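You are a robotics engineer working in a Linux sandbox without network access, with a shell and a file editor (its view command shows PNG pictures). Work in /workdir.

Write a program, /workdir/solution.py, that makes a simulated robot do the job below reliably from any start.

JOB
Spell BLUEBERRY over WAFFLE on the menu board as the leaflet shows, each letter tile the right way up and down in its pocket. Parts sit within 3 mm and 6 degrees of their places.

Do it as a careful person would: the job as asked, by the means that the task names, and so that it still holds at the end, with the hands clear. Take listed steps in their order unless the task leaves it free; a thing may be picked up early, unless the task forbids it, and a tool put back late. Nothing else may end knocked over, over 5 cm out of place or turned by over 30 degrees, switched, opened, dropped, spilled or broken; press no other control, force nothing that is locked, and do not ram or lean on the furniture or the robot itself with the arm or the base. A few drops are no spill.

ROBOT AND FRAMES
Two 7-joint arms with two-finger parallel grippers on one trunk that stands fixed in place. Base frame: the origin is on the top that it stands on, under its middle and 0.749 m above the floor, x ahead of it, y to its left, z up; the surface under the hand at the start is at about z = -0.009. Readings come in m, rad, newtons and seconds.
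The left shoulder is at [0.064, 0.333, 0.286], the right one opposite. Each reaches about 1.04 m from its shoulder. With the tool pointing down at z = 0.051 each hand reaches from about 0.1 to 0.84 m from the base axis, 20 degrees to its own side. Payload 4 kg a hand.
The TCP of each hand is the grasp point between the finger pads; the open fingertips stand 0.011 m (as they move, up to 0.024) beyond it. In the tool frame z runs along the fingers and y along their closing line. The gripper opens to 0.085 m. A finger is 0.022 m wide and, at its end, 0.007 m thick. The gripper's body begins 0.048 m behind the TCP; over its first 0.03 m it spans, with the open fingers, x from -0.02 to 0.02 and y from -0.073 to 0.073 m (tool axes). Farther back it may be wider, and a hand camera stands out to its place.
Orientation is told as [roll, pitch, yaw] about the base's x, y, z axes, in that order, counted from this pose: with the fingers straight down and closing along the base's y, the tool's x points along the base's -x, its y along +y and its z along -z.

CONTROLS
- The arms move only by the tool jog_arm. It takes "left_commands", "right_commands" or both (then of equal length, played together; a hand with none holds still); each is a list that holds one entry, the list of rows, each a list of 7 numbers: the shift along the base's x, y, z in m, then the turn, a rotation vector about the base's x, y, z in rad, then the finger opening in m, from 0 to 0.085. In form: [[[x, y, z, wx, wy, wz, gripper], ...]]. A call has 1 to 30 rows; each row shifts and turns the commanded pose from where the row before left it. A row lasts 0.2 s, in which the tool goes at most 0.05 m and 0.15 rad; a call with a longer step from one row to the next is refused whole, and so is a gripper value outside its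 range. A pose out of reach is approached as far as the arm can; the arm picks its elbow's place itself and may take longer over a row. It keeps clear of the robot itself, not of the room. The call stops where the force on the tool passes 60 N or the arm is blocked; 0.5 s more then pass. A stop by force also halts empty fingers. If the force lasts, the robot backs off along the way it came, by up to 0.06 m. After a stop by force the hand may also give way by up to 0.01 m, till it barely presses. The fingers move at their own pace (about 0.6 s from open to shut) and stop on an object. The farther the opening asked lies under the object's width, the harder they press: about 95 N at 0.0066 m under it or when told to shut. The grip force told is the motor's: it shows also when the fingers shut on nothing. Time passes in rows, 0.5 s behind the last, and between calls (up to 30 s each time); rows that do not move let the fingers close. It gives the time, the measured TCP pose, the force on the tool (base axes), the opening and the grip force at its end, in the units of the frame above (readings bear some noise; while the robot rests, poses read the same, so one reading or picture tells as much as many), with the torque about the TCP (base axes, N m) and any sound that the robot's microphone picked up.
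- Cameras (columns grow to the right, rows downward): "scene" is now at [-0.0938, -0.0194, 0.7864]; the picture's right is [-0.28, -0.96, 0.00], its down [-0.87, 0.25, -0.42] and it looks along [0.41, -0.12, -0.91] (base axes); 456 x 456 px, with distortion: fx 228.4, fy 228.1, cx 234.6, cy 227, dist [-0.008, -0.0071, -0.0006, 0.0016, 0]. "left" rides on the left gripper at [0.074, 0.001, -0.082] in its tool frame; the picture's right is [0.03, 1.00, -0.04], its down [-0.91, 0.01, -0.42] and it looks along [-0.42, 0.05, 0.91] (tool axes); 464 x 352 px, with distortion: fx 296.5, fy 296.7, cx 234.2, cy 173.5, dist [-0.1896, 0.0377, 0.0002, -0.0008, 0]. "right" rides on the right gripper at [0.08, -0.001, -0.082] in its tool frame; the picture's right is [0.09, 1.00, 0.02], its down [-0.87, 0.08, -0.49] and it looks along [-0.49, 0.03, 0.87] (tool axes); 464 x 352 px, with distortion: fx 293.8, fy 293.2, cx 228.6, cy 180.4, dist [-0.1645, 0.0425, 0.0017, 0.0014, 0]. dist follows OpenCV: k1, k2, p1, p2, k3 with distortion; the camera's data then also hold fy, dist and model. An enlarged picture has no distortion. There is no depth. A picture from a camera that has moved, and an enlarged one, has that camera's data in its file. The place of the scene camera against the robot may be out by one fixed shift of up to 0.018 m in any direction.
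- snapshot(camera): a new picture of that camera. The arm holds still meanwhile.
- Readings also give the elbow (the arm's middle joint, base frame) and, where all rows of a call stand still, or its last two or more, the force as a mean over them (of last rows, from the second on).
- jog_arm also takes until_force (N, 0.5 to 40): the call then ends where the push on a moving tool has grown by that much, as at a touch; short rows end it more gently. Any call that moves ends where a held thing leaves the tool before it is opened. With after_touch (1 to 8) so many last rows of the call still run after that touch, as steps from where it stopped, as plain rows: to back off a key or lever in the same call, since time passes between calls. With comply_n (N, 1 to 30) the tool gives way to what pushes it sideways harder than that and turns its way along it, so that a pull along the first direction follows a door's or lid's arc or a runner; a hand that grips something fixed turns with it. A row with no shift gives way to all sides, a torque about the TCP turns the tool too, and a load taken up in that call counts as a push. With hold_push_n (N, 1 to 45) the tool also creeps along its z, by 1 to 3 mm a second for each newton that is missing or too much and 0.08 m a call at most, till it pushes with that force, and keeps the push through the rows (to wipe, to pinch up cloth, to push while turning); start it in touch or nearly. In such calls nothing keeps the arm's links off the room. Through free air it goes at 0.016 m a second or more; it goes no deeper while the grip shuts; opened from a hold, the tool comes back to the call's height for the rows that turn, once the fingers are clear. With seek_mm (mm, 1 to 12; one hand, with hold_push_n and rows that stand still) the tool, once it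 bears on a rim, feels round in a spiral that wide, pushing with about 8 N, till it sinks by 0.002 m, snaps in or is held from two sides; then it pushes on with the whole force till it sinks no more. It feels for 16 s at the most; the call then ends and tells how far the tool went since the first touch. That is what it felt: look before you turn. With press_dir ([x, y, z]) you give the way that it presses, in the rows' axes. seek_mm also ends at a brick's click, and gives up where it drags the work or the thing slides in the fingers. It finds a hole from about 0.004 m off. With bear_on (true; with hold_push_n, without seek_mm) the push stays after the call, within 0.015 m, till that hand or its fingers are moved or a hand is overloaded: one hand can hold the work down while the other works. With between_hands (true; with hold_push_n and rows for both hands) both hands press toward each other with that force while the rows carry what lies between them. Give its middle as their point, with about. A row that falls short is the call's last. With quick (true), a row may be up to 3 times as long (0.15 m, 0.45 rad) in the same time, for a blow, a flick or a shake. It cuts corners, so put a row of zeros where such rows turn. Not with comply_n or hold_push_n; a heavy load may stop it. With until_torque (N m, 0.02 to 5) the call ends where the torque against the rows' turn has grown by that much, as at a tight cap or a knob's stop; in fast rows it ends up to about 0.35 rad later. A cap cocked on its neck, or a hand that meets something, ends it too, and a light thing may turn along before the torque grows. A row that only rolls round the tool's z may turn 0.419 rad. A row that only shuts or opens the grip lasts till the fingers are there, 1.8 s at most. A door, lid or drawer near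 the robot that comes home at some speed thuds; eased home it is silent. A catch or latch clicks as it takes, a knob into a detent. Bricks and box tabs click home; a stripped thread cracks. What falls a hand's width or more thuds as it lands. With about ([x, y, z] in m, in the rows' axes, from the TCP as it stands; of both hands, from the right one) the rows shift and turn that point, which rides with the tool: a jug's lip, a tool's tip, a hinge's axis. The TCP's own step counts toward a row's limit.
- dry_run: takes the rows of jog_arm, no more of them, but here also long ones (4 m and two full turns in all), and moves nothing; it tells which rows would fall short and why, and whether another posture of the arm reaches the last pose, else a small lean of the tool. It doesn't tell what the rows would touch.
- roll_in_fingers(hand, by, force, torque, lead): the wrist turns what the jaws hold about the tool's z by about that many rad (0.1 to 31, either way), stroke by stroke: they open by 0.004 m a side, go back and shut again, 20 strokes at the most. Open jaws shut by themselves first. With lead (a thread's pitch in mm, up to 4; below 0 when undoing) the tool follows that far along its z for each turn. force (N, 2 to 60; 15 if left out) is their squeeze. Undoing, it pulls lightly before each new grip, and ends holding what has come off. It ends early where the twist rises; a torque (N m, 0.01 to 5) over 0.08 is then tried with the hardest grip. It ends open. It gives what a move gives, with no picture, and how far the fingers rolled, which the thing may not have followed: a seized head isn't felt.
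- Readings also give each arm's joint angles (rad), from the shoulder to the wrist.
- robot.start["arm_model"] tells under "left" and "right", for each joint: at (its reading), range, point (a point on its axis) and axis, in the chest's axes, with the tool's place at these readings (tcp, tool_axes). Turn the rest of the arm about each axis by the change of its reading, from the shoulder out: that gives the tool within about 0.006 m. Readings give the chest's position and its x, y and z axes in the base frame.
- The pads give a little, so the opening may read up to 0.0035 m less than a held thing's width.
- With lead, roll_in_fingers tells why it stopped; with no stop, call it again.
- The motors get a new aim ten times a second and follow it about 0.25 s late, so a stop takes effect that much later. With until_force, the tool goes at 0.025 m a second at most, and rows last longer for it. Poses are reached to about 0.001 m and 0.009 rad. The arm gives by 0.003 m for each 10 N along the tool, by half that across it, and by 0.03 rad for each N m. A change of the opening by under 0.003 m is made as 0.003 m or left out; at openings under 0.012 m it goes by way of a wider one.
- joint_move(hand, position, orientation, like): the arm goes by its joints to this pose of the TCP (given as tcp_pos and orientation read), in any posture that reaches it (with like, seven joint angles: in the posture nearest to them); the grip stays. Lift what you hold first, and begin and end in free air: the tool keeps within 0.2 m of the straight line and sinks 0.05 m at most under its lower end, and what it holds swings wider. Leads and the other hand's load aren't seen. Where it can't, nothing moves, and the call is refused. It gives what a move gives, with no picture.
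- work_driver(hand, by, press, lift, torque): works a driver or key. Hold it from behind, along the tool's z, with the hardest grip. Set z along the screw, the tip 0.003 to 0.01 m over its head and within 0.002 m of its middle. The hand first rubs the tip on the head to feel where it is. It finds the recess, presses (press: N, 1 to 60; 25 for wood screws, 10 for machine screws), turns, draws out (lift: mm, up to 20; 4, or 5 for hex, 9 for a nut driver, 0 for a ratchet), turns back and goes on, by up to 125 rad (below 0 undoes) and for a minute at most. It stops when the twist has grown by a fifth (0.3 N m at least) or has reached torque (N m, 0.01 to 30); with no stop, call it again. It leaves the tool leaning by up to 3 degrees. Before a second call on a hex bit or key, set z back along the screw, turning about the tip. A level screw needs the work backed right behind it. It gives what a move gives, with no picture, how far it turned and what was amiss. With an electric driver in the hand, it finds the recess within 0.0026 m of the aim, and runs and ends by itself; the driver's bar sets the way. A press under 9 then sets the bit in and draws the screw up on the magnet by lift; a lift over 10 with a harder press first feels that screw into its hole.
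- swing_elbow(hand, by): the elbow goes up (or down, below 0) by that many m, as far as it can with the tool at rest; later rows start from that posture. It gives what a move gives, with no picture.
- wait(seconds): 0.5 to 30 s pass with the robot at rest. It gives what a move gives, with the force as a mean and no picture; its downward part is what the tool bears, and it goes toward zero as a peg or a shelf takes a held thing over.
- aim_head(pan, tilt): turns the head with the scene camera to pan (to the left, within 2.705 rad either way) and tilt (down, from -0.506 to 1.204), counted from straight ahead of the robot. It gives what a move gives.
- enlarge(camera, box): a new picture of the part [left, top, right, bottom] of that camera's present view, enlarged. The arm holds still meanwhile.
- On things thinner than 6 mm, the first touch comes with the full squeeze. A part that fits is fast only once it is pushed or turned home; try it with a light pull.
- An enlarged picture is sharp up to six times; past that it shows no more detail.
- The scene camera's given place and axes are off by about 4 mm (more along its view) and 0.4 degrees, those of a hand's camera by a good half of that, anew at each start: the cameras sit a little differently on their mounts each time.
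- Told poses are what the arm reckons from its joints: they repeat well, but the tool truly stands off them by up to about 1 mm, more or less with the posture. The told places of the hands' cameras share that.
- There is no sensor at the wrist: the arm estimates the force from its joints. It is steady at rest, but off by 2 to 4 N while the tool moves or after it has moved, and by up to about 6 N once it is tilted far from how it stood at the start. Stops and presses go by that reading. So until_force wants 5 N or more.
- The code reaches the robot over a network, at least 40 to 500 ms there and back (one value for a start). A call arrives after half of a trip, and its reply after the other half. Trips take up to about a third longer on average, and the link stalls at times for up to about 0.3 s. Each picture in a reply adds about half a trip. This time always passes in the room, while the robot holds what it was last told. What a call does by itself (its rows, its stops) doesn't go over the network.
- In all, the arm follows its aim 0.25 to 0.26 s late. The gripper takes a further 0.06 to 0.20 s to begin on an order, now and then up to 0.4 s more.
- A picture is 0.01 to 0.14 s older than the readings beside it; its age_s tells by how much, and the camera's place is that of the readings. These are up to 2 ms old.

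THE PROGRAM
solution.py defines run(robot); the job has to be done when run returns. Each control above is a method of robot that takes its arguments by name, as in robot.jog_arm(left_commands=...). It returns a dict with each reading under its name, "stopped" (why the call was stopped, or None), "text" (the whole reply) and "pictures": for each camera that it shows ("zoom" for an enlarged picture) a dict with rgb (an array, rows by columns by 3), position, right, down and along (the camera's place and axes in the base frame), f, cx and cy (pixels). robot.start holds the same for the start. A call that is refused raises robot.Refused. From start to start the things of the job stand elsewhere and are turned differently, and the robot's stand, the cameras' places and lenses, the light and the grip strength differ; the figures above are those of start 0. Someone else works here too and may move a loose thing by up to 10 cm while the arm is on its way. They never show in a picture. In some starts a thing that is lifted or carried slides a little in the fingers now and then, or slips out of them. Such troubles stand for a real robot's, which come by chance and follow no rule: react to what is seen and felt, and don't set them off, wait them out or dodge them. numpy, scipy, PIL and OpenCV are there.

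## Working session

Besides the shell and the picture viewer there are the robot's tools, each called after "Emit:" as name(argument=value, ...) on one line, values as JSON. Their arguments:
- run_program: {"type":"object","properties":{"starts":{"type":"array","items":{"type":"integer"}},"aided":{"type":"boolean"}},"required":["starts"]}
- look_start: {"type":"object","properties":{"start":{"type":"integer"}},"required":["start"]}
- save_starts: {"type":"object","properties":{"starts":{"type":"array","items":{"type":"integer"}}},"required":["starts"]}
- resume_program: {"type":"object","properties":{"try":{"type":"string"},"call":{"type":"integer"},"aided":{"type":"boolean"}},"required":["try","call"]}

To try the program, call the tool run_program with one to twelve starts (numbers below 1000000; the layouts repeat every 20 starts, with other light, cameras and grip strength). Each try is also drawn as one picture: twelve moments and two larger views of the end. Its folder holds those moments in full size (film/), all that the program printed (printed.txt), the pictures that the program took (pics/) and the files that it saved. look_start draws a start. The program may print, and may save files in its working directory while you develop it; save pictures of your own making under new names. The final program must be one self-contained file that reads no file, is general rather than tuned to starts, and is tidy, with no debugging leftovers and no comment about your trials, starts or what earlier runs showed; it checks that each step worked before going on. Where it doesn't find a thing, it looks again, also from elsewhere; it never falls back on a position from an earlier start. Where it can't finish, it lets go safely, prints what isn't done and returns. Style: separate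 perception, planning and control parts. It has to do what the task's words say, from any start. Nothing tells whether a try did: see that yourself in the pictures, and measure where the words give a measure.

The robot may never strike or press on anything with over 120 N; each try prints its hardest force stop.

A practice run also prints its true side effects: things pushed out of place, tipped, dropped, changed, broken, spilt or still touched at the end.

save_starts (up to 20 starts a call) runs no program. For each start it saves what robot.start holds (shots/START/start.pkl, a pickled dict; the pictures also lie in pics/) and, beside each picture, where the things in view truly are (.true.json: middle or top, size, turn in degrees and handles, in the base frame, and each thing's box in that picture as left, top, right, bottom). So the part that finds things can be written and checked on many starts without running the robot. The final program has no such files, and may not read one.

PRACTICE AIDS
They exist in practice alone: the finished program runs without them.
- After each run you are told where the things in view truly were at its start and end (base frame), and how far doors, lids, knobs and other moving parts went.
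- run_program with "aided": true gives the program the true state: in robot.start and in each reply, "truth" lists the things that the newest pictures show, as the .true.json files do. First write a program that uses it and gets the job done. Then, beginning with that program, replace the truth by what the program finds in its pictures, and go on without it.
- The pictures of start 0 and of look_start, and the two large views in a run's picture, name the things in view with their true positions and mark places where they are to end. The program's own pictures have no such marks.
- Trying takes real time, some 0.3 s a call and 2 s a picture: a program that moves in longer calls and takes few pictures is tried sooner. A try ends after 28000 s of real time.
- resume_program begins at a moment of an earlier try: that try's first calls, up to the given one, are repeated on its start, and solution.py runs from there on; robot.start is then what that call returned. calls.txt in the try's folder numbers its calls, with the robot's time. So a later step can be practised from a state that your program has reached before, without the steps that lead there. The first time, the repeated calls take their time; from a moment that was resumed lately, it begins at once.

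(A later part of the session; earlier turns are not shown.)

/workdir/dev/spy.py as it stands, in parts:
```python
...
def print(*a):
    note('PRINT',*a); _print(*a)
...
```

View /workdir/my/a.png

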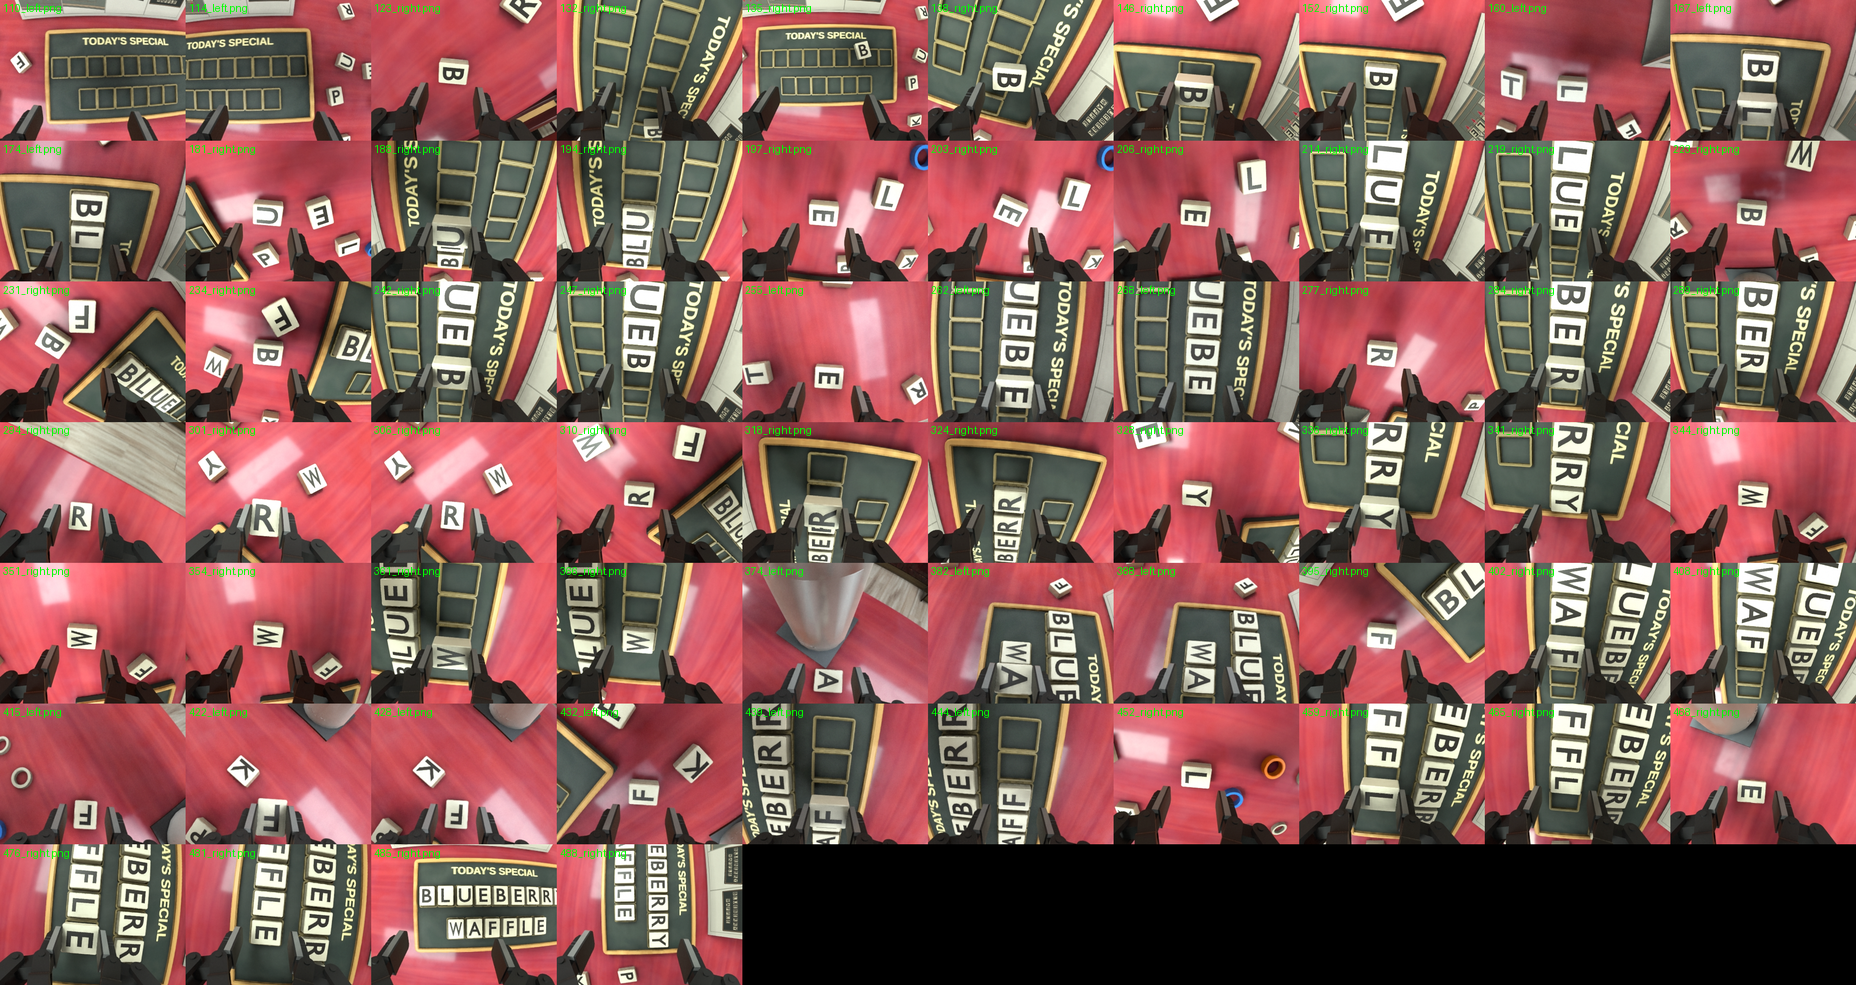

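Emit:
run_program(starts=[250,251,252,253,254,255,256,257,258,259])

```text
start 250: the program ran to its end; ended at 834 s after 398 calls; force stops 0; side effects: none; picture: runs/035_start250/film.png
truly, at the start (base frame, m): menu board middle [0.348, -0.055, 0.004], turned -94.0 degrees; letter b tile middle [0.399, 0.24, 0.002], turned 12.0 degrees; letter l tile middle [0.268, 0.265, 0.002], turned -82.0 degrees; letter u tile middle [0.22, 0.225, 0.002], turned 48.0 degrees; letter e tile middle [0.22, -0.433, 0.002], turned 62.0 degrees; letter b tile middle [0.409, -0.469, 0.002], turned -149.0 degrees; letter e tile middle [0.322, -0.387, 0.002], turned -117.0 degrees; letter r tile middle [0.378, -0.279, 0.002], turned -94.0 degrees; letter r tile middle [0.298, 0.329, 0.002], turned 85.0 degrees; letter y tile middle [0.198, 0.323, 0.002], turned 180.0 degrees; letter w tile middle [0.133, -0.253, 0.002], turned -103.0 degrees; letter a tile middle [0.308, 0.382, 0.002], turned -175.0 degrees; letter f tile middle [0.343, 0.19, 0.002], turned 120.0 degrees; letter f tile middle [0.45, 0.171, 0.002], turned 72.0 degrees; letter l tile middle [0.511, -0.438, 0.002], turned -14.0 degrees; letter e tile middle [0.47, -0.332, 0.002], turned 71.0 degrees
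truly, at the end (base frame, m): menu board middle [0.348, -0.055, 0.004], turned -94.0 degrees; letter b tile middle [0.366, -0.056, 0.017], turned -94.0 degrees; letter l tile middle [0.294, -0.109, 0.017], turned -94.0 degrees; letter u tile middle [0.371, 0.02, 0.017], turned -94.0 degrees; letter e tile middle [0.292, -0.147, 0.017], turned -93.0 degrees; letter b tile middle [0.375, 0.097, 0.017], turned -94.0 degrees; letter e tile middle [0.364, -0.094, 0.017], turned -93.0 degrees; letter r tile middle [0.361, -0.133, 0.017], turned -94.0 degrees; letter r tile middle [0.359, -0.171, 0.017], turned -94.0 degrees; letter y tile middle [0.356, -0.209, 0.017], turned -94.0 degrees; letter w tile middle [0.304, 0.044, 0.017], turned -93.0 degrees; letter a tile middle [0.301, 0.005, 0.017], turned -94.0 degrees; letter f tile middle [0.296, -0.071, 0.017], turned -93.0 degrees; letter f tile middle [0.299, -0.032, 0.017], turned -94.0 degrees; letter l tile middle [0.374, 0.059, 0.017], turned -94.0 degrees; letter e tile middle [0.368, -0.018, 0.017], turned -94.0 degrees
Done: the board reads BLUEBERRY over WAFFLE.

start 251: the program ran to its end; ended at 791 s after 346 calls; force stops 0; side effects: none; picture: runs/035_start251/film.png
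truly, at the start (base frame, m): menu board middle [0.351, -0.078, 0.007], turned -91.0 degrees; letter b tile middle [0.284, 0.258, 0.005], turned -135.0 degrees; letter l tile middle [0.207, -0.263, 0.005], turned 96.0 degrees; letter u tile middle [0.364, -0.332, 0.005], turned -120.0 degrees; letter e tile middle [0.29, -0.374, 0.005], turned 123.0 degrees; letter b tile middle [0.46, -0.408, 0.005], turned 146.0 degrees; letter e tile middle [0.322, 0.158, 0.005], turned 123.0 degrees; letter r tile middle [0.257, -0.459, 0.005], turned 180.0 degrees; letter r tile middle [0.126, 0.208, 0.005], turned -62.0 degrees; letter y tile middle [0.269, 0.197, 0.005], turned -19.0 degrees; letter w tile middle [0.506, -0.524, 0.005], turned -139.0 degrees; letter a tile middle [0.416, -0.367, 0.005], turned 167.0 degrees; letter f tile middle [0.198, 0.216, 0.005], turned 6.0 degrees; letter f tile middle [0.276, 0.388, 0.005], turned -94.0 degrees; letter l tile middle [0.108, 0.104, 0.005], turned -139.0 degrees; letter e tile middle [0.501, 0.167, 0.005], turned -53.0 degrees
truly, at the end (base frame, m): menu board middle [0.351, -0.078, 0.007], turned -91.0 degrees; letter b tile middle [0.368, -0.078, 0.02], turned -91.0 degrees; letter l tile middle [0.37, 0.037, 0.02], turned -91.0 degrees; letter u tile middle [0.37, -0.001, 0.02], turned -91.0 degrees; letter e tile middle [0.298, -0.173, 0.02], turned -91.0 degrees; letter b tile middle [0.371, 0.076, 0.02], turned -91.0 degrees; letter e tile middle [0.367, -0.116, 0.02], turned -91.0 degrees; letter r tile middle [0.366, -0.193, 0.02], turned -91.0 degrees; letter r tile middle [0.367, -0.154, 0.02], turned -91.0 degrees; letter y tile middle [0.366, -0.231, 0.02], turned -91.0 degrees; letter w tile middle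 [0.301, 0.019, 0.02], turned -91.0 degrees; letter a tile middle [0.301, -0.019, 0.02], turned -91.0 degrees; letter f tile middle [0.3, -0.057, 0.02], turned -92.0 degrees; letter f tile middle [0.299, -0.095, 0.02], turned -91.0 degrees; letter l tile middle [0.298, -0.134, 0.02], turned -91.0 degrees; letter e tile middle [0.369, -0.04, 0.02], turned -91.0 degrees
Done: the board reads BLUEBERRY over WAFFLE.

start 252: the program ran to its end; ended at 770 s after 407 calls; force stops 0; side effects: none; picture: runs/035_start252/film.png
truly, at the start (base frame, m): menu board middle [0.297, -0.083, 0.002], turned -76.0 degrees; letter b tile middle [0.541, -0.439, 0.0], turned 170.0 degrees; letter l tile middle [0.313, 0.267, 0.0], turned 96.0 degrees; letter u tile middle [0.574, -0.305, 0.0], turned -46.0 degrees; letter e tile middle [0.506, 0.237, 0.0], turned -101.0 degrees; letter b tile middle [0.277, 0.342, 0.0], turned -142.0 degrees; letter e tile middle [0.321, -0.505, 0.0], turned -160.0 degrees; letter r tile middle [0.28, 0.144, 0.0], turned -91.0 degrees; letter r tile middle [0.251, -0.487, 0.0], turned -55.0 degrees; letter y tile middle [0.385, -0.43, 0.0], turned 3.0 degrees; letter w tile middle [0.363, 0.214, 0.0], turned 95.0 degrees; letter a tile middle [0.203, 0.339, 0.0], turned 62.0 degrees; letter f tile middle [0.099, 0.082, 0.0], turned -137.0 degrees; letter f tile middle [0.395, -0.368, 0.0], turned 22.0 degrees; letter l tile middle [0.151, -0.345, 0.0], turned -92.0 degrees; letter e tile middle [0.123, 0.251, 0.0], turned 5.0 degrees
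truly, at the end (base frame, m): menu board middle [0.297, -0.083, 0.002], turned -76.0 degrees; letter b tile middle [0.277, 0.067, 0.014], turned -76.0 degrees; letter l tile middle [0.286, 0.03, 0.014], turned -75.0 degrees; letter u tile middle [0.295, -0.007, 0.014], turned -76.0 degrees; letter e tile middle [0.324, -0.115, 0.014], turned -75.0 degrees; letter b tile middle [0.314, -0.079, 0.014], turned -76.0 degrees; letter e tile middle [0.305, -0.042, 0.014], turned -76.0 degrees; letter r tile middle [0.333, -0.151, 0.014], turned -76.0 degrees; letter r tile middle [0.342, -0.188, 0.014], turned -76.0 degrees; letter y tile middle [0.352, -0.225, 0.014], turned -76.0 degrees; letter w tile middle [0.226, -0.004, 0.014], turned -76.0 degrees; letter a tile middle [0.235, -0.042, 0.014], turned -76.0 degrees; letter f tile middle [0.245, -0.077, 0.014], turned -76.0 degrees; letter f tile middle [0.254, -0.114, 0.014], turned -75.0 degrees; letter l tile middle [0.263, -0.15, 0.014], turned -76.0 degrees; letter e tile middle [0.273, -0.187, 0.014], turned -75.0 degrees
Done: the board reads BLUEBERRY over WAFFLE.

start 253: the program ran to its end; ended at 858 s after 422 calls; force stops 0; side effects: none; picture: runs/035_start253/film.png
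truly, at the start (base frame, m): menu board middle [0.372, -0.103, 0.01], turned -94.0 degrees; letter l tile middle [0.383, -0.321, 0.008], turned 81.0 degrees; letter u tile middle [0.344, 0.218, 0.008], turned 149.0 degrees; letter e tile middle [0.088, -0.238, 0.008], turned -15.0 degrees; letter b tile middle [0.492, 0.232, 0.008], turned 96.0 degrees; letter e tile middle [0.312, -0.506, 0.008], turned 130.0 degrees; letter r tile middle [0.402, 0.125, 0.008], turned -72.0 degrees; letter r tile middle [0.263, 0.267, 0.008], turned -48.0 degrees; letter y tile middle [0.302, 0.133, 0.008], turned 45.0 degrees; letter w tile middle [0.224, 0.199, 0.008], turned -114.0 degrees; letter a tile middle [0.489, 0.159, 0.008], turned -73.0 degrees; letter f tile middle [0.298, -0.395, 0.008], turned -95.0 degrees; letter f tile middle [0.522, -0.421, 0.008], turned 144.0 degrees; letter l tile middle [0.418, 0.357, 0.008], turned -94.0 degrees; letter e tile middle [0.392, -0.45, 0.008], turned -15.0 degrees; leaflet middle [0.599, -0.135, 0.141], turned -93.0 degrees
truly, at the end (base frame, m): menu board middle [0.372, -0.103, 0.01], turned -94.0 degrees; letter b tile middle [0.389, -0.104, 0.022], turned -94.0 degrees; letter l tile middle [0.319, -0.155, 0.022], turned -93.0 degrees; letter u tile middle [0.394, -0.029, 0.022], turned -94.0 degrees; letter e tile middle [0.317, -0.192, 0.022], turned -93.0 degrees; letter b tile middle [0.398, 0.045, 0.022], turned -94.0 degrees; letter e tile middle [0.386, -0.141, 0.022], turned -93.0 degrees; letter r tile middle [0.382, -0.215, 0.022], turned -94.0 degrees; letter r tile middle [0.384, -0.178, 0.022], turned -94.0 degrees; letter y tile middle [0.38, -0.252, 0.022], turned -94.0 degrees; letter w tile middle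 [0.329, -0.006, 0.022], turned -94.0 degrees; letter a tile middle [0.326, -0.043, 0.022], turned -94.0 degrees; letter f tile middle [0.324, -0.081, 0.022], turned -94.0 degrees; letter f tile middle [0.322, -0.118, 0.022], turned -94.0 degrees; letter l tile middle [0.396, 0.008, 0.022], turned -94.0 degrees; letter e tile middle [0.392, -0.066, 0.022], turned -93.0 degrees
Done: the board reads BLUEBERRY over WAFFLE.

start 254: the program ran to its end; ended at 864 s after 423 calls; force stops 0; side effects: none; picture: runs/035_start254/film.png
truly, at the start (base frame, m): menu board middle [0.311, 0.337, 0.004], turned -86.0 degrees; letter b tile middle [0.244, 0.632, 0.002], turned 79.0 degrees; letter l tile middle [0.103, 0.599, 0.002], turned -149.0 degrees; letter u tile middle [0.481, 0.038, 0.002], turned -160.0 degrees; letter e tile middle [0.323, 0.829, 0.002], turned -140.0 degrees; letter b tile middle [0.311, 0.618, 0.002], turned 133.0 degrees; letter e tile middle [0.083, 0.224, 0.002], turned -146.0 degrees; letter r tile middle [0.295, 0.692, 0.002], turned 18.0 degrees; letter r tile middle [0.464, -0.045, 0.002], turned 123.0 degrees; letter y tile middle [0.453, 0.618, 0.002], turned -13.0 degrees; letter w tile middle [0.258, -0.059, 0.002], turned -11.0 degrees; letter a tile middle [0.117, 0.49, 0.002], turned -29.0 degrees; letter f tile middle [0.288, 0.0, 0.002], turned -99.0 degrees; letter f tile middle [0.063, 0.111, 0.002], turned -101.0 degrees; letter l tile middle [0.383, 0.64, 0.002], turned 134.0 degrees; letter e tile middle [0.38, 0.084, 0.002], turned -47.0 degrees
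truly, at the end (base frame, m): menu board middle [0.311, 0.337, 0.004], turned -86.0 degrees; letter b tile middle [0.329, 0.338, 0.017], turned -87.0 degrees; letter l tile middle [0.262, 0.275, 0.017], turned -86.0 degrees; letter u tile middle [0.323, 0.417, 0.017], turned -86.0 degrees; letter e tile middle [0.332, 0.299, 0.017], turned -86.0 degrees; letter b tile middle [0.318, 0.496, 0.017], turned -86.0 degrees; letter e tile middle [0.265, 0.235, 0.017], turned -86.0 degrees; letter r tile middle [0.337, 0.22, 0.017], turned -87.0 degrees; letter r tile middle [0.334, 0.26, 0.017], turned -86.0 degrees; letter y tile middle [0.339, 0.181, 0.017], turned -86.0 degrees; letter w tile middle [0.252, 0.432, 0.017], turned -86.0 degrees; letter a tile middle [0.255, 0.393, 0.017], turned -87.0 degrees; letter f tile middle [0.26, 0.314, 0.017], turned -86.0 degrees; letter f tile middle [0.257, 0.354, 0.017], turned -87.0 degrees; letter l tile middle [0.321, 0.457, 0.017], turned -86.0 degrees; letter e tile middle [0.327, 0.378, 0.017], turned -86.0 degrees
Done: the board reads BLUEBERRY over WAFFLE.

start 255: the program ran to its end; ended at 1175 s after 473 calls; force stops 0; side effects: none; picture: runs/035_start255/film.png
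truly, at the start (base frame, m): menu board middle [0.293, 0.231, 0.006], turned -87.0 degrees; letter b tile middle [0.243, 0.521, 0.004], turned -9.0 degrees; letter l tile middle [0.16, -0.154, 0.004], turned 156.0 degrees; letter e tile middle [0.011, 0.439, 0.004], turned -166.0 degrees; letter b tile middle [0.38, -0.193, 0.004], turned 76.0 degrees; letter e tile middle [0.23, 0.599, 0.004], turned 127.0 degrees; letter r tile middle [0.393, -0.107, 0.004], turned 19.0 degrees; letter r tile middle [0.122, 0.608, 0.004], turned -72.0 degrees; letter y tile middle [0.303, -0.162, 0.004], turned 171.0 degrees; letter w tile middle [0.339, 0.567, 0.004], turned -173.0 degrees; letter a tile middle [0.337, 0.487, 0.004], turned 122.0 degrees; letter f tile middle [0.195, -0.027, 0.004], turned 60.0 degrees; letter l tile middle [0.519, -0.002, 0.004], turned 25.0 degrees; letter e tile middle [0.432, -0.037, 0.004], turned -160.0 degrees; letter p tile middle [0.301, -0.045, 0.004], turned -105.0 degrees; letter k tile middle [0.249, -0.107, 0.004], turned -19.0 degrees
truly, at the end (base frame, m): menu board middle [0.293, 0.231, 0.006], turned -87.0 degrees; letter b tile middle [0.312, 0.231, 0.021], turned -87.0 degrees; letter l tile middle [0.305, 0.357, 0.021], turned -87.0 degrees; letter u tile middle [0.308, 0.315, 0.021], turned -87.0 degrees; letter e tile middle [0.242, 0.123, 0.021], turned -87.0 degrees; letter b tile middle [0.303, 0.4, 0.021], turned -87.0 degrees; letter e tile middle [0.314, 0.19, 0.021], turned -87.0 degrees; letter r tile middle [0.317, 0.147, 0.021], turned -88.0 degrees; letter r tile middle [0.319, 0.106, 0.021], turned -87.0 degrees; letter y tile middle [0.321, 0.064, 0.021], turned -87.0 degrees; letter w tile middle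 [0.232, 0.332, 0.021], turned -87.0 degrees; letter a tile middle [0.233, 0.291, 0.021], turned -87.0 degrees; letter f tile middle [0.235, 0.249, 0.021], turned -88.0 degrees; letter f tile middle [0.238, 0.207, 0.021], turned -87.0 degrees; letter l tile middle [0.24, 0.165, 0.021], turned -87.0 degrees; letter e tile middle [0.309, 0.274, 0.021], turned -87.0 degrees
Done: the board reads BLUEBERRY over WAFFLE.

start 256: the program ran to its end; ended at 1012 s after 500 calls; force stops 0; side effects: none; picture: runs/035_start256/film.png
truly, at the start (base frame, m): menu board middle [0.328, -0.041, 0.01], turned -93.0 degrees; letter b tile middle [0.491, -0.469, 0.008], turned 136.0 degrees; letter u tile middle [0.437, 0.195, 0.008], turned 53.0 degrees; letter e tile middle [0.205, 0.254, 0.008], turned -110.0 degrees; letter b tile middle [0.298, -0.433, 0.008], turned 159.0 degrees; letter e tile middle [0.362, -0.396, 0.008], turned -45.0 degrees; letter r tile middle [0.351, 0.212, 0.008], turned -146.0 degrees; letter r tile middle [0.508, -0.371, 0.008], turned -108.0 degrees; letter y tile middle [0.38, -0.32, 0.008], turned -23.0 degrees; letter w tile middle [0.203, 0.42, 0.008], turned 149.0 degrees; letter a tile middle [0.438, 0.26, 0.008], turned -91.0 degrees; letter f tile middle [0.113, -0.19, 0.008], turned 177.0 degrees; letter f tile middle [0.327, 0.294, 0.008], turned 60.0 degrees; letter l tile middle [0.141, 0.272, 0.008], turned 1.0 degrees; letter e tile middle [0.121, 0.198, 0.008], turned 140.0 degrees; leaflet middle [0.567, -0.081, 0.135], turned -94.0 degrees
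truly, at the end (base frame, m): menu board middle [0.328, -0.041, 0.01], turned -93.0 degrees; letter b tile middle [0.355, 0.123, 0.024], turned -93.0 degrees; letter l tile middle [0.269, -0.1, 0.024], turned -93.0 degrees; letter u tile middle [0.35, 0.04, 0.024], turned -93.0 degrees; letter e tile middle [0.344, -0.083, 0.024], turned -93.0 degrees; letter b tile middle [0.347, -0.042, 0.024], turned -93.0 degrees; letter e tile middle [0.349, -0.001, 0.024], turned -93.0 degrees; letter r tile middle [0.342, -0.124, 0.024], turned -93.0 degrees; letter r tile middle [0.34, -0.166, 0.024], turned -93.0 degrees; letter y tile middle [0.338, -0.207, 0.024], turned -93.0 degrees; letter w tile middle [0.278, 0.064, 0.024], turned -93.0 degrees; letter a tile middle [0.275, 0.023, 0.024], turned -93.0 degrees; letter f tile middle [0.274, -0.018, 0.024], turned -93.0 degrees; letter f tile middle [0.271, -0.06, 0.024], turned -93.0 degrees; letter l tile middle [0.353, 0.082, 0.024], turned -93.0 degrees; letter e tile middle [0.267, -0.142, 0.024], turned -93.0 degrees
Setback: the left hand lost its tile.
Setback: the fingers have no room beside the B.
Setback: the fingers have no room beside the B.
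Setback: the left hand lost its tile.
Done: the board reads BLUEBERRY over WAFFLE.

start 257: the program ran to its end; ended at 860 s after 404 calls; force stops 0; side effects: none; picture: runs/035_start257/film.png
truly, at the start (base frame, m): menu board middle [0.335, -0.155, 0.007], turned -93.0 degrees; letter b tile middle [0.328, 0.12, 0.004], turned 150.0 degrees; letter l tile middle [0.362, -0.446, 0.004], turned -110.0 degrees; letter u tile middle [0.296, -0.457, 0.004], turned 24.0 degrees; letter e tile middle [0.118, -0.264, 0.004], turned -85.0 degrees; letter b tile middle [0.414, -0.46, 0.004], turned 162.0 degrees; letter e tile middle [0.452, 0.119, 0.004], turned -69.0 degrees; letter r tile middle [0.367, 0.357, 0.004], turned 85.0 degrees; letter y tile middle [0.395, 0.085, 0.004], turned -167.0 degrees; letter w tile middle [0.328, 0.212, 0.004], turned 81.0 degrees; letter a tile middle [0.297, 0.373, 0.004], turned -124.0 degrees; letter f tile middle [0.307, -0.555, 0.004], turned -117.0 degrees; letter f tile middle [0.202, 0.242, 0.004], turned 173.0 degrees; letter l tile middle [0.512, -0.438, 0.004], turned 156.0 degrees; letter e tile middle [0.271, 0.103, 0.004], turned -169.0 degrees; leaflet middle [0.57, -0.169, 0.137], turned -91.0 degrees
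truly, at the end (base frame, m): menu board middle [0.335, -0.155, 0.007], turned -93.0 degrees; letter b tile middle [0.354, -0.156, 0.02], turned -93.0 degrees; letter l tile middle [0.36, -0.035, 0.02], turned -93.0 degrees; letter u tile middle [0.358, -0.075, 0.02], turned -93.0 degrees; letter e tile middle [0.275, -0.252, 0.02], turned -93.0 degrees; letter b tile middle [0.363, 0.006, 0.02], turned -93.0 degrees; letter e tile middle [0.356, -0.116, 0.02], turned -93.0 degrees; letter r tile middle [0.347, -0.276, 0.02], turned -93.0 degrees; letter r tile middle [0.35, -0.237, 0.02], turned -93.0 degrees; letter y tile middle [0.345, -0.317, 0.02], turned -93.0 degrees; letter w tile middle [0.287, -0.051, 0.02], turned -93.0 degrees; letter a tile middle [0.285, -0.091, 0.02], turned -94.0 degrees; letter f tile middle [0.281, -0.172, 0.02], turned -93.0 degrees; letter f tile middle [0.282, -0.132, 0.02], turned -93.0 degrees; letter l tile middle [0.278, -0.213, 0.02], turned -93.0 degrees; letter e tile middle [0.352, -0.196, 0.02], turned -93.0 degrees
Done: the board reads BLUEBERRY over WAFFLE.

start 258: the program ran to its end; ended at 1068 s after 500 calls; force stops 0; side effects: none; picture: runs/035_start258/film.png
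truly, at the start (base frame, m): menu board middle [0.275, -0.15, 0.002], turned -91.0 degrees; letter b tile middle [0.302, -0.551, 0.0], turned -45.0 degrees; letter l tile middle [0.122, -0.013, 0.0], turned 105.0 degrees; letter u tile middle [0.496, -0.49, 0.0], turned 55.0 degrees; letter e tile middle [0.217, 0.118, 0.0], turned 47.0 degrees; letter b tile middle [0.359, -0.395, 0.0], turned 158.0 degrees; letter e tile middle [0.092, 0.235, 0.0], turned -168.0 degrees; letter r tile middle [0.366, 0.092, 0.0], turned 34.0 degrees; letter r tile middle [0.069, -0.563, 0.0], turned -26.0 degrees; letter y tile middle [0.423, -0.39, 0.0], turned 153.0 degrees; letter w tile middle [0.371, 0.163, 0.0], turned -107.0 degrees; letter f tile middle [0.273, 0.302, 0.0], turned 14.0 degrees; letter f tile middle [0.243, 0.166, 0.0], turned -123.0 degrees; letter l tile middle [0.33, -0.478, 0.0], turned -180.0 degrees; letter e tile middle [0.302, 0.091, 0.0], turned -175.0 degrees; leaflet middle [0.527, -0.11, 0.119], turned -89.0 degrees
truly, at the end (base frame, m): menu board middle [0.275, -0.15, 0.002], turned -91.0 degrees; letter b tile middle [0.296, 0.006, 0.015], turned -91.0 degrees; letter l tile middle [0.222, -0.207, 0.015], turned -91.0 degrees; letter u tile middle [0.295, -0.072, 0.015], turned -91.0 degrees; letter e tile middle [0.292, -0.189, 0.015], turned -91.0 degrees; letter b tile middle [0.293, -0.15, 0.015], turned -92.0 degrees; letter e tile middle [0.221, -0.247, 0.015], turned -91.0 degrees; letter r tile middle [0.291, -0.228, 0.015], turned -91.0 degrees; letter r tile middle [0.291, -0.267, 0.015], turned -91.0 degrees; letter y tile middle [0.29, -0.306, 0.015], turned -91.0 degrees; letter w tile middle [0.225, -0.051, 0.015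], turned -91.0 degrees; letter a tile middle [0.224, -0.09, 0.015], turned -91.0 degrees; letter f tile middle [0.223, -0.129, 0.015], turned -91.0 degrees; letter f tile middle [0.222, -0.168, 0.015], turned -92.0 degrees; letter l tile middle [0.295, -0.033, 0.015], turned -91.0 degrees; letter e tile middle [0.294, -0.111, 0.015], turned -91.0 degrees
Done: the board reads BLUEBERRY over WAFFLE.

start 259: the program ran to its end; ended at 1143 s after 562 calls; force stops 0; side effects: none; picture: runs/035_start259/film.png
truly, at the start (base frame, m): menu board middle [0.222, -0.165, 0.01], turned -84.0 degrees; letter b tile middle [0.332, 0.083, 0.008], turned 44.0 degrees; letter l tile middle [0.263, -0.555, 0.008], turned 107.0 degrees; letter u tile middle [0.123, 0.051, 0.008], turned -59.0 degrees; letter e tile middle [0.392, -0.562, 0.008], turned 35.0 degrees; letter b tile middle [0.441, 0.14, 0.008], turned 1.0 degrees; letter e tile middle [0.38, 0.221, 0.008], turned -137.0 degrees; letter r tile middle [0.172, 0.168, 0.008], turned 92.0 degrees; letter r tile middle [0.332, -0.494, 0.008], turned 94.0 degrees; letter y tile middle [0.411, -0.473, 0.008], turned -156.0 degrees; letter w tile middle [0.518, -0.557, 0.008], turned -102.0 degrees; letter a tile middle [0.252, 0.134, 0.008], turned 120.0 degrees; letter f tile middle [0.219, 0.25, 0.008], turned 100.0 degrees; letter l tile middle [0.385, 0.161, 0.008], turned 79.0 degrees; letter e tile middle [0.353, -0.367, 0.008], turned -157.0 degrees; orange flavor ring middle [0.358, -0.615, 0.005], turned -65.0 degrees
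truly, at the end (base frame, m): menu board middle [0.222, -0.165, 0.01], turned -84.0 degrees; letter b tile middle [0.224, -0.017, 0.022], turned -84.0 degrees; letter l tile middle [0.18, -0.226, 0.022], turned -83.0 degrees; letter u tile middle [0.231, -0.09, 0.022], turned -83.0 degrees; letter e tile middle [0.243, -0.2, 0.022], turned -83.0 degrees; letter b tile middle [0.239, -0.164, 0.022], turned -84.0 degrees; letter e tile middle [0.235, -0.127, 0.022], turned -84.0 degrees; letter r tile middle [0.247, -0.237, 0.022], turned -84.0 degrees; letter r tile middle [0.252, -0.274, 0.022], turned -84.0 degrees; letter y tile middle [0.256, -0.31, 0.022], turned -84.0 degrees; letter w tile middle [0.164, -0.079, 0.022], turned -84.0 degrees; letter a tile middle [0.168, -0.116, 0.022], turned -84.0 degrees; letter f tile middle [0.171, -0.152, 0.022], turned -84.0 degrees; letter f tile middle [0.176, -0.189, 0.022], turned -84.0 degrees; letter l tile middle [0.227, -0.054, 0.022], turned -84.0 degrees; letter e tile middle [0.184, -0.263, 0.022], turned -84.0 degrees
Setback: the B does not show where it was.
Done: the board reads BLUEBERRY over WAFFLE.
```

```bash
cd /workdir && cmp solution.py /tmp/solution_034.py && echo same && wc -l solution.py && python3 -c "import ast;ast.parse(open('solution.py').read());print('parses')" && ls && cat /tmp/ends.py
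```

```text
same
2221 solution.py
parses
build.sh
chaos.sh
dev
final.sh
my
pics
runs
shots
solution.py
src
start0
import sys; sys.path.insert(0,'/workdir/dev')
from io_ import *
from scipy.optimize import least_squares, linear_sum_assignment
S=lib()
T='''220 319 -191 2 -94 14: 336 -192 266 -243 340 -118 263 -280 345 -45 333 -229 331 -266 328 -302 326 -339 276 -95 273 -132 269 -206 271 -169 342 -81 338 -155
221 381 294 1 -94 13: 409 442 407 405 404 367 401 330 398 293 324 205 389 182 392 219 386 144 339 391 335 354 330 279 332 317 327 242 395 256
222 204 531 1 -84 14: 206 683 160 470 214 608 164 432 222 533 226 496 230 458 233 420 237 383 145 620 149 582 157 507 153 545 210 645 218 571
223 329 -34 2 -86 14: 346 -32 339 78 341 41 348 -70 336 116 285 -130 353 -144 351 -106 355 -181 274 56 276 19 281 -55 278 -18 283 -92 344 5
224 314 43 6 -94 19: 334 42 255 -16 339 125 336 84 345 208 252 -57 328 -41 325 -82 322 -124 266 151 263 110 261 68 258 27 342 167 330 0
225 290 -100 8 -87 22: 309 -99 239 -165 305 -17 241 -206 300 64 306 -58 316 -222 314 -181 318 -263 230 -1 232 -42 234 -83 237 -123 302 24 312 -140
226 311 136 8 -103 21: 367 291 357 251 348 212 320 91 330 131 235 49 302 12 311 52 292 -27 281 248 272 208 263 168 254 128 245 89 339 172
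227 347 3 1 -93 14: 373 154 371 115 369 78 367 40 365 3 291 -88 359 -111 360 -73 356 -148 303 100 300 63 298 25 296 -13 294 -50 363 -35
228 369 -80 5 -98 17: 386 -82 401 29 396 -9 391 -45 406 65 308 -166 371 -192 376 -156 367 -229 332 19 327 -18 322 -55 318 -92 313 -128 381 -119
229 394 -62 7 -84 19: 395 88 350 -123 403 14 407 -23 411 -60 415 -97 419 -133 422 -171 426 -207 335 25 339 -12 343 -48 347 -86 399 51 354 -159
230 348 -55 4 -94 17: 366 -56 293 -109 371 20 291 -147 375 97 363 -94 361 -132 359 -171 356 -209 304 44 301 5 296 -71 299 -32 373 58 368 -18
231 351 -77 7 -91 20: 369 -78 299 -134 370 -1 298 -172 371 76 369 -40 366 -193 367 -154 366 -231 302 20 300 -19 300 -57 299 -96 371 37 368 -116
232 297 -83 2 -76 14: 277 67 286 30 295 -6 323 -115 314 -79 305 -43 333 -151 343 -188 352 -224 225 -5 235 -41 244 -78 253 -114 263 -150 273 -187
233 372 -102 10 -94 22: 389 -104 319 -155 394 -30 317 -192 399 45 387 -141 382 -214 384 -177 380 -252 329 -7 326 -44 322 -118 324 -81 396 8 392 -67
234 311 337 4 -86 17: 329 338 262 275 323 417 331 299 318 496 265 235 336 220 334 259 339 181 252 432 254 393 259 314 257 353 321 456 326 378
235 293 231 6 -87 21: 312 232 240 165 308 315 242 123 303 400 314 190 316 147 319 106 321 64 231 333 233 291 236 249 238 207 305 357 309 274
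236 328 -42 10 -93 24: 355 123 270 -101 351 40 345 -83 347 -42 349 -2 343 -125 341 -166 338 -208 278 65 276 23 273 -18 272 -60 353 82 268 -142
237 335 -155 7 -93 20: 354 -156 361 -34 359 -75 276 -252 363 6 356 -116 347 -277 349 -237 345 -317 287 -51 285 -92 281 -172 283 -132 278 -212 352 -196
238 275 -150 2 -91 15: 296 6 221 -207 294 -72 292 -189 293 -150 221 -246 292 -228 291 -267 290 -306 225 -51 224 -90 224 -129 223 -168 295 -33 294 -111
239 223 -165 10 -84 22: 224 -17 180 -226 231 -90 244 -200 239 -164 236 -127 248 -237 251 -273 256 -310 164 -79 168 -116 172 -153 176 -189 228 -54 184 -262'''
for l in T.split('\n'):
    h,t=l.split(':'); n,x,y,z,a,tz=map(float,h.split()); P=np.array(t.split(),float).reshape(15,2); L=np.array(list(S.SPELLING))
    def res(p):
        Q=(S.POCKETS*1e3*p[1])@S.turn(S.UP*np.radians(p[0])).T; Q=Q[:,:2]+(x,y)
        d=np.linalg.norm(P[:,None]-Q,axis=2)+1e4*(L[:,None]!=L); i,j=linear_sum_assignment(d); return (P[i]-Q[j]).ravel()
    f=least_squares(res,[a,1.0],bounds=([a-.5,.85],[a+.5,1.15]))
    print(int(n),'scale %.3f worst offset %.1f mm, height over seat %.1f mm'%(f.x[1],np.linalg.norm(f.fun.reshape(-1,2),axis=1).max(),tz-z-13.2*f.x[1]))
```

```bash
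cd /workdir && grep -n -i -E "leaflet|BLU|WAF|open\(|start [0-9]|trial|debug" solution.py | head -40; sed -n 1,60p solution.py
```

```text
1:"""Spell BLUEBERRY over WAFFLE with letter tiles on the menu board.
4:  shapes      what the tiles, the board and the leaflet look like
33:WORDS = ("BLUEBERRY", "WAFFLE")
34:SPELLING = "".join(WORDS)  # also the leaflet's order of work
50:# The leaflet stands like a tent. Its corners in widths, from the middle of its front foot.
51:LEAFLET = np.array([(x, y, z) for x in (-0.5, 0.5) for y, z in ((0, 0), (0.36, 0.635), (0.46, 0))])
300:        self.grey = cv2.GaussianBlur(cv2.cvtColor(self.rgb, cv2.COLOR_RGB2GRAY), (0, 0), 0.6)
301:        self.pale = np.log(cv2.GaussianBlur(self.rgb.min(axis=2), (0, 0), 0.6) + 30)
425:    moved = np.zeros(7)  # the seventh unknown is how far blur widens the bright side, in pixels
482:    return cv2.GaussianBlur(ink.astype(np.float32), (0, 0), 3)
565:    soft = cv2.GaussianBlur(mask.astype(np.float32), (0, 0), 0.04 * np.sqrt(mask.sum()) + 0.3)
662:    excess = cv2.GaussianBlur(np.maximum(excess, 0), (0, 0), 3)
707:# Perception: board and leaflet
769:    smooth = cv2.GaussianBlur(brightness, (0, 0), 3)
770:    lines = cv2.GaussianBlur(brightness, (0, 0), 1) - smooth
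827:def find_leaflet(view, board, table, scale):
828:    """The leaflet's corners, from its foot: a long line from coloured table to grey paper."""
852:    return apply(pose, LEAFLET * width)
931:        self.board = self.leaflet = None
986:    def behind_leaflet(self, eye, place):
987:        return self.leaflet and self.leaflet.distance(np.linspace(eye, place, 200)).min() < 0
991:        return (self.behind_leaflet(eye, place) or HEAD_MAST.distance(line).min() < 0
998:    # ---- board and leaflet
1048:    def search_leaflet(self, view):
1049:        points = find_leaflet(view, self.board.pose, self.table, self.scale)
1051:            self.leaflet = Convex(ConvexHull(points).equations)
1055:        """With no leaflet found, keep out of all the room where it could stand."""
1057:        self.leaflet = Convex(ConvexHull(apply(foot, LEAFLET * (0.52, 0.6, 0.45))).equations)
1070:        if self.behind_leaflet(view.eye, place):
1189:                if not self.behind_leaflet(view.eye, spot) and self.area().distance(spot) < 0.15
1206:        plan = cv2.GaussianBlur(sample(view.rgb, view.project(points)), (0, 0), 0.7) + 5
1207:        contrast = np.abs(plan - cv2.GaussianBlur(plan, (0, 0), 4)).max(axis=2) / plan.max(axis=2)
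1331:        if world.leaflet:
1332:            self.tall.append((world.leaflet, 10 * MM + world.doubt))
1640:    density = cv2.GaussianBlur(cells.astype(np.float32), (0, 0), 0.08 / PLAN_STEP) * cells
1930:    def locate_leaflet(self):
1935:        if not any(map(self.world.search_leaflet, views)) and not self.world.leaflet:
1956:        self.locate_leaflet()
1968:        self.locate_leaflet()
1972:        self.locate_leaflet()
"""Spell BLUEBERRY over WAFFLE with letter tiles on the menu board.

Parts, in this order:
  shapes      what the tiles, the board and the leaflet look like
  geometry    poses and solids
  perception  pictures -> poses of things, and a map that keeps them
  planning    map -> grasps, routes and viewpoints that are clear and in reach
  control     moving the arms, and the job itself, step by checked step

Poses are 4 x 4 matrices in the base frame; lengths are in m unless marked MM.
"""
import copy
import itertools
from collections import Counter, namedtuple
from contextlib import suppress
from functools import lru_cache

import cv2
import numpy as np
from scipy.ndimage import gaussian_filter1d
from scipy.optimize import least_squares
from scipy.spatial import ConvexHull
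from scipy.spatial.transform import Rotation

# =============================================================================
# Shapes
# =============================================================================
# Nominal sizes. The whole set is some percent larger or smaller; that scale is
# measured. In a thing's own frame x runs along the writing, y up the letters
# and z out of the face.

MM = 0.001
WORDS = ("BLUEBERRY", "WAFFLE")
SPELLING = "".join(WORDS)  # also the leaflet's order of work

TILE = np.array([32, 40, 18]) * MM  # origin: middle of the lettered face
TILE_MIDDLE = np.array([0, 0, -TILE[2] / 2])

BOARD = np.array([380, 210, 22]) * MM  # origin: middle of the slate's surface
SLATE_HEIGHT = 16 * MM
FRAME_WIDTH = 8 * MM
RIM_HEIGHT = 6 * MM
RIM_OUTER = np.array([19.5, 23.5]) * MM  # half sizes
RIM_INNER = np.array([16.4, 20.4]) * MM
RIM_CHAMFER = np.array([1.25, 1.45]) * MM  # wide, deep
POCKETS = np.array([
    [(i - (len(word) - 1) / 2) * 2 * RIM_OUTER[0], row, 0]
    for word, row in zip(WORDS, (18 * MM, -52 * MM)) for i in range(len(word))])

# The leaflet stands like a tent. Its corners in widths, from the middle of its front foot.
LEAFLET = np.array([(x, y, z) for x in (-0.5, 0.5) for y, z in ((0, 0), (0.36, 0.635), (0.46, 0))])

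# Letter outlines in mm, ink to the left of the line; "|" begins a hole.
# K, P and T are known only so that they are not taken for other letters.
GLYPHS = {
    "A": "-13.1,-14.5 -7.9,-14.5 -4.8,-6.4 4.8,-6.5 8,-14.6 13.2,-14.6 1.8,14.4 -1.8,14.5"
         "| 2.8,-1.5 -2.8,-1.4 -0.1,5.6",
    "B": "-10.1,-14.4 0,-14.4 4.5,-13.8 7.8,-11.9 9.6,-9.2 10.1,-6.2 9.6,-3.5 8.2,-1.1 5.1,1.1"
         " 6.6,2.6 7.5,4.5 7.8,6.8 7.2,9.6 5.5,12 2.6,13.8 -1.5,14.4 -10.1,14.4"
         "| -0.7,-2.4 1.6,-2.6 3.2,-3.3 4.2,-4.5 4.5,-6.3 3.7,-8 2.1,-9 -0.1,-9.4 -4.7,-9.4"
```

```bash
cd /workdir/runs && ls | tail -25; d=$(ls -d * | tail -1); find $d -maxdepth 2 -not -path '*/pics/*' -not -path '*/film/*' | head -40
```

```text
030_start238
030_start239
031_start238
032_start238
033_start238
034_start240
034_start241
034_start242
034_start243
034_start244
034_start245
034_start246
034_start247
034_start248
034_start249
035_start250
035_start251
035_start252
035_start253
035_start254
035_start255
035_start256
035_start257
035_start258
035_start259
035_start259
035_start259/film
035_start259/calls.txt
035_start259/solution.py
035_start259/printed.txt
035_start259/pics
035_start259/film.png
```

```bash
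cd /workdir/runs && for d in 034_* 035_*; do echo "== $d $(cmp -s $d/solution.py ../solution.py && echo same)"; cat $d/printed.txt | cut -c1-160 | tail -8; done
```

```text
== 034_start240 same
Setback: the right hand lost its tile.
Done: the board reads BLUEBERRY over WAFFLE.
== 034_start241 same
Done: the board reads BLUEBERRY over WAFFLE.
== 034_start242 same
Done: the board reads BLUEBERRY over WAFFLE.
== 034_start243 same
Setback: the left hand lost its tile.
Done: the board reads BLUEBERRY over WAFFLE.
== 034_start244 same
Setback: the F does not show where it was.
Done: the board reads BLUEBERRY over WAFFLE.
== 034_start245 same
Done: the board reads BLUEBERRY over WAFFLE.
== 034_start246 same
Done: the board reads BLUEBERRY over WAFFLE.
== 034_start247 same
Done: the board reads BLUEBERRY over WAFFLE.
== 034_start248 same
Done: the board reads BLUEBERRY over WAFFLE.
== 034_start249 same
Setback: the right hand lost its tile.
Setback: the right hand lost its tile.
Setback: the right hand lost its tile.
Setback: the right hand lost its tile.
Done: the board reads BLUEBERRY over WAFFLE.
== 035_start250 same
Done: the board reads BLUEBERRY over WAFFLE.
== 035_start251 same
Done: the board reads BLUEBERRY over WAFFLE.
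== 035_start252 same
Done: the board reads BLUEBERRY over WAFFLE.
== 035_start253 same
Done: the board reads BLUEBERRY over WAFFLE.
== 035_start254 same
Done: the board reads BLUEBERRY over WAFFLE.
== 035_start255 same
Done: the board reads BLUEBERRY over WAFFLE.
== 035_start256 same
Setback: the left hand lost its tile.
Setback: the fingers have no room beside the B.
Setback: the fingers have no room beside the B.
Setback: the left hand lost its tile.
Done: the board reads BLUEBERRY over WAFFLE.
== 035_start257 same
Done: the board reads BLUEBERRY over WAFFLE.
== 035_start258 same
Done: the board reads BLUEBERRY over WAFFLE.
== 035_start259 same
Setback: the B does not show where it was.
Done: the board reads BLUEBERRY over WAFFLE.
```

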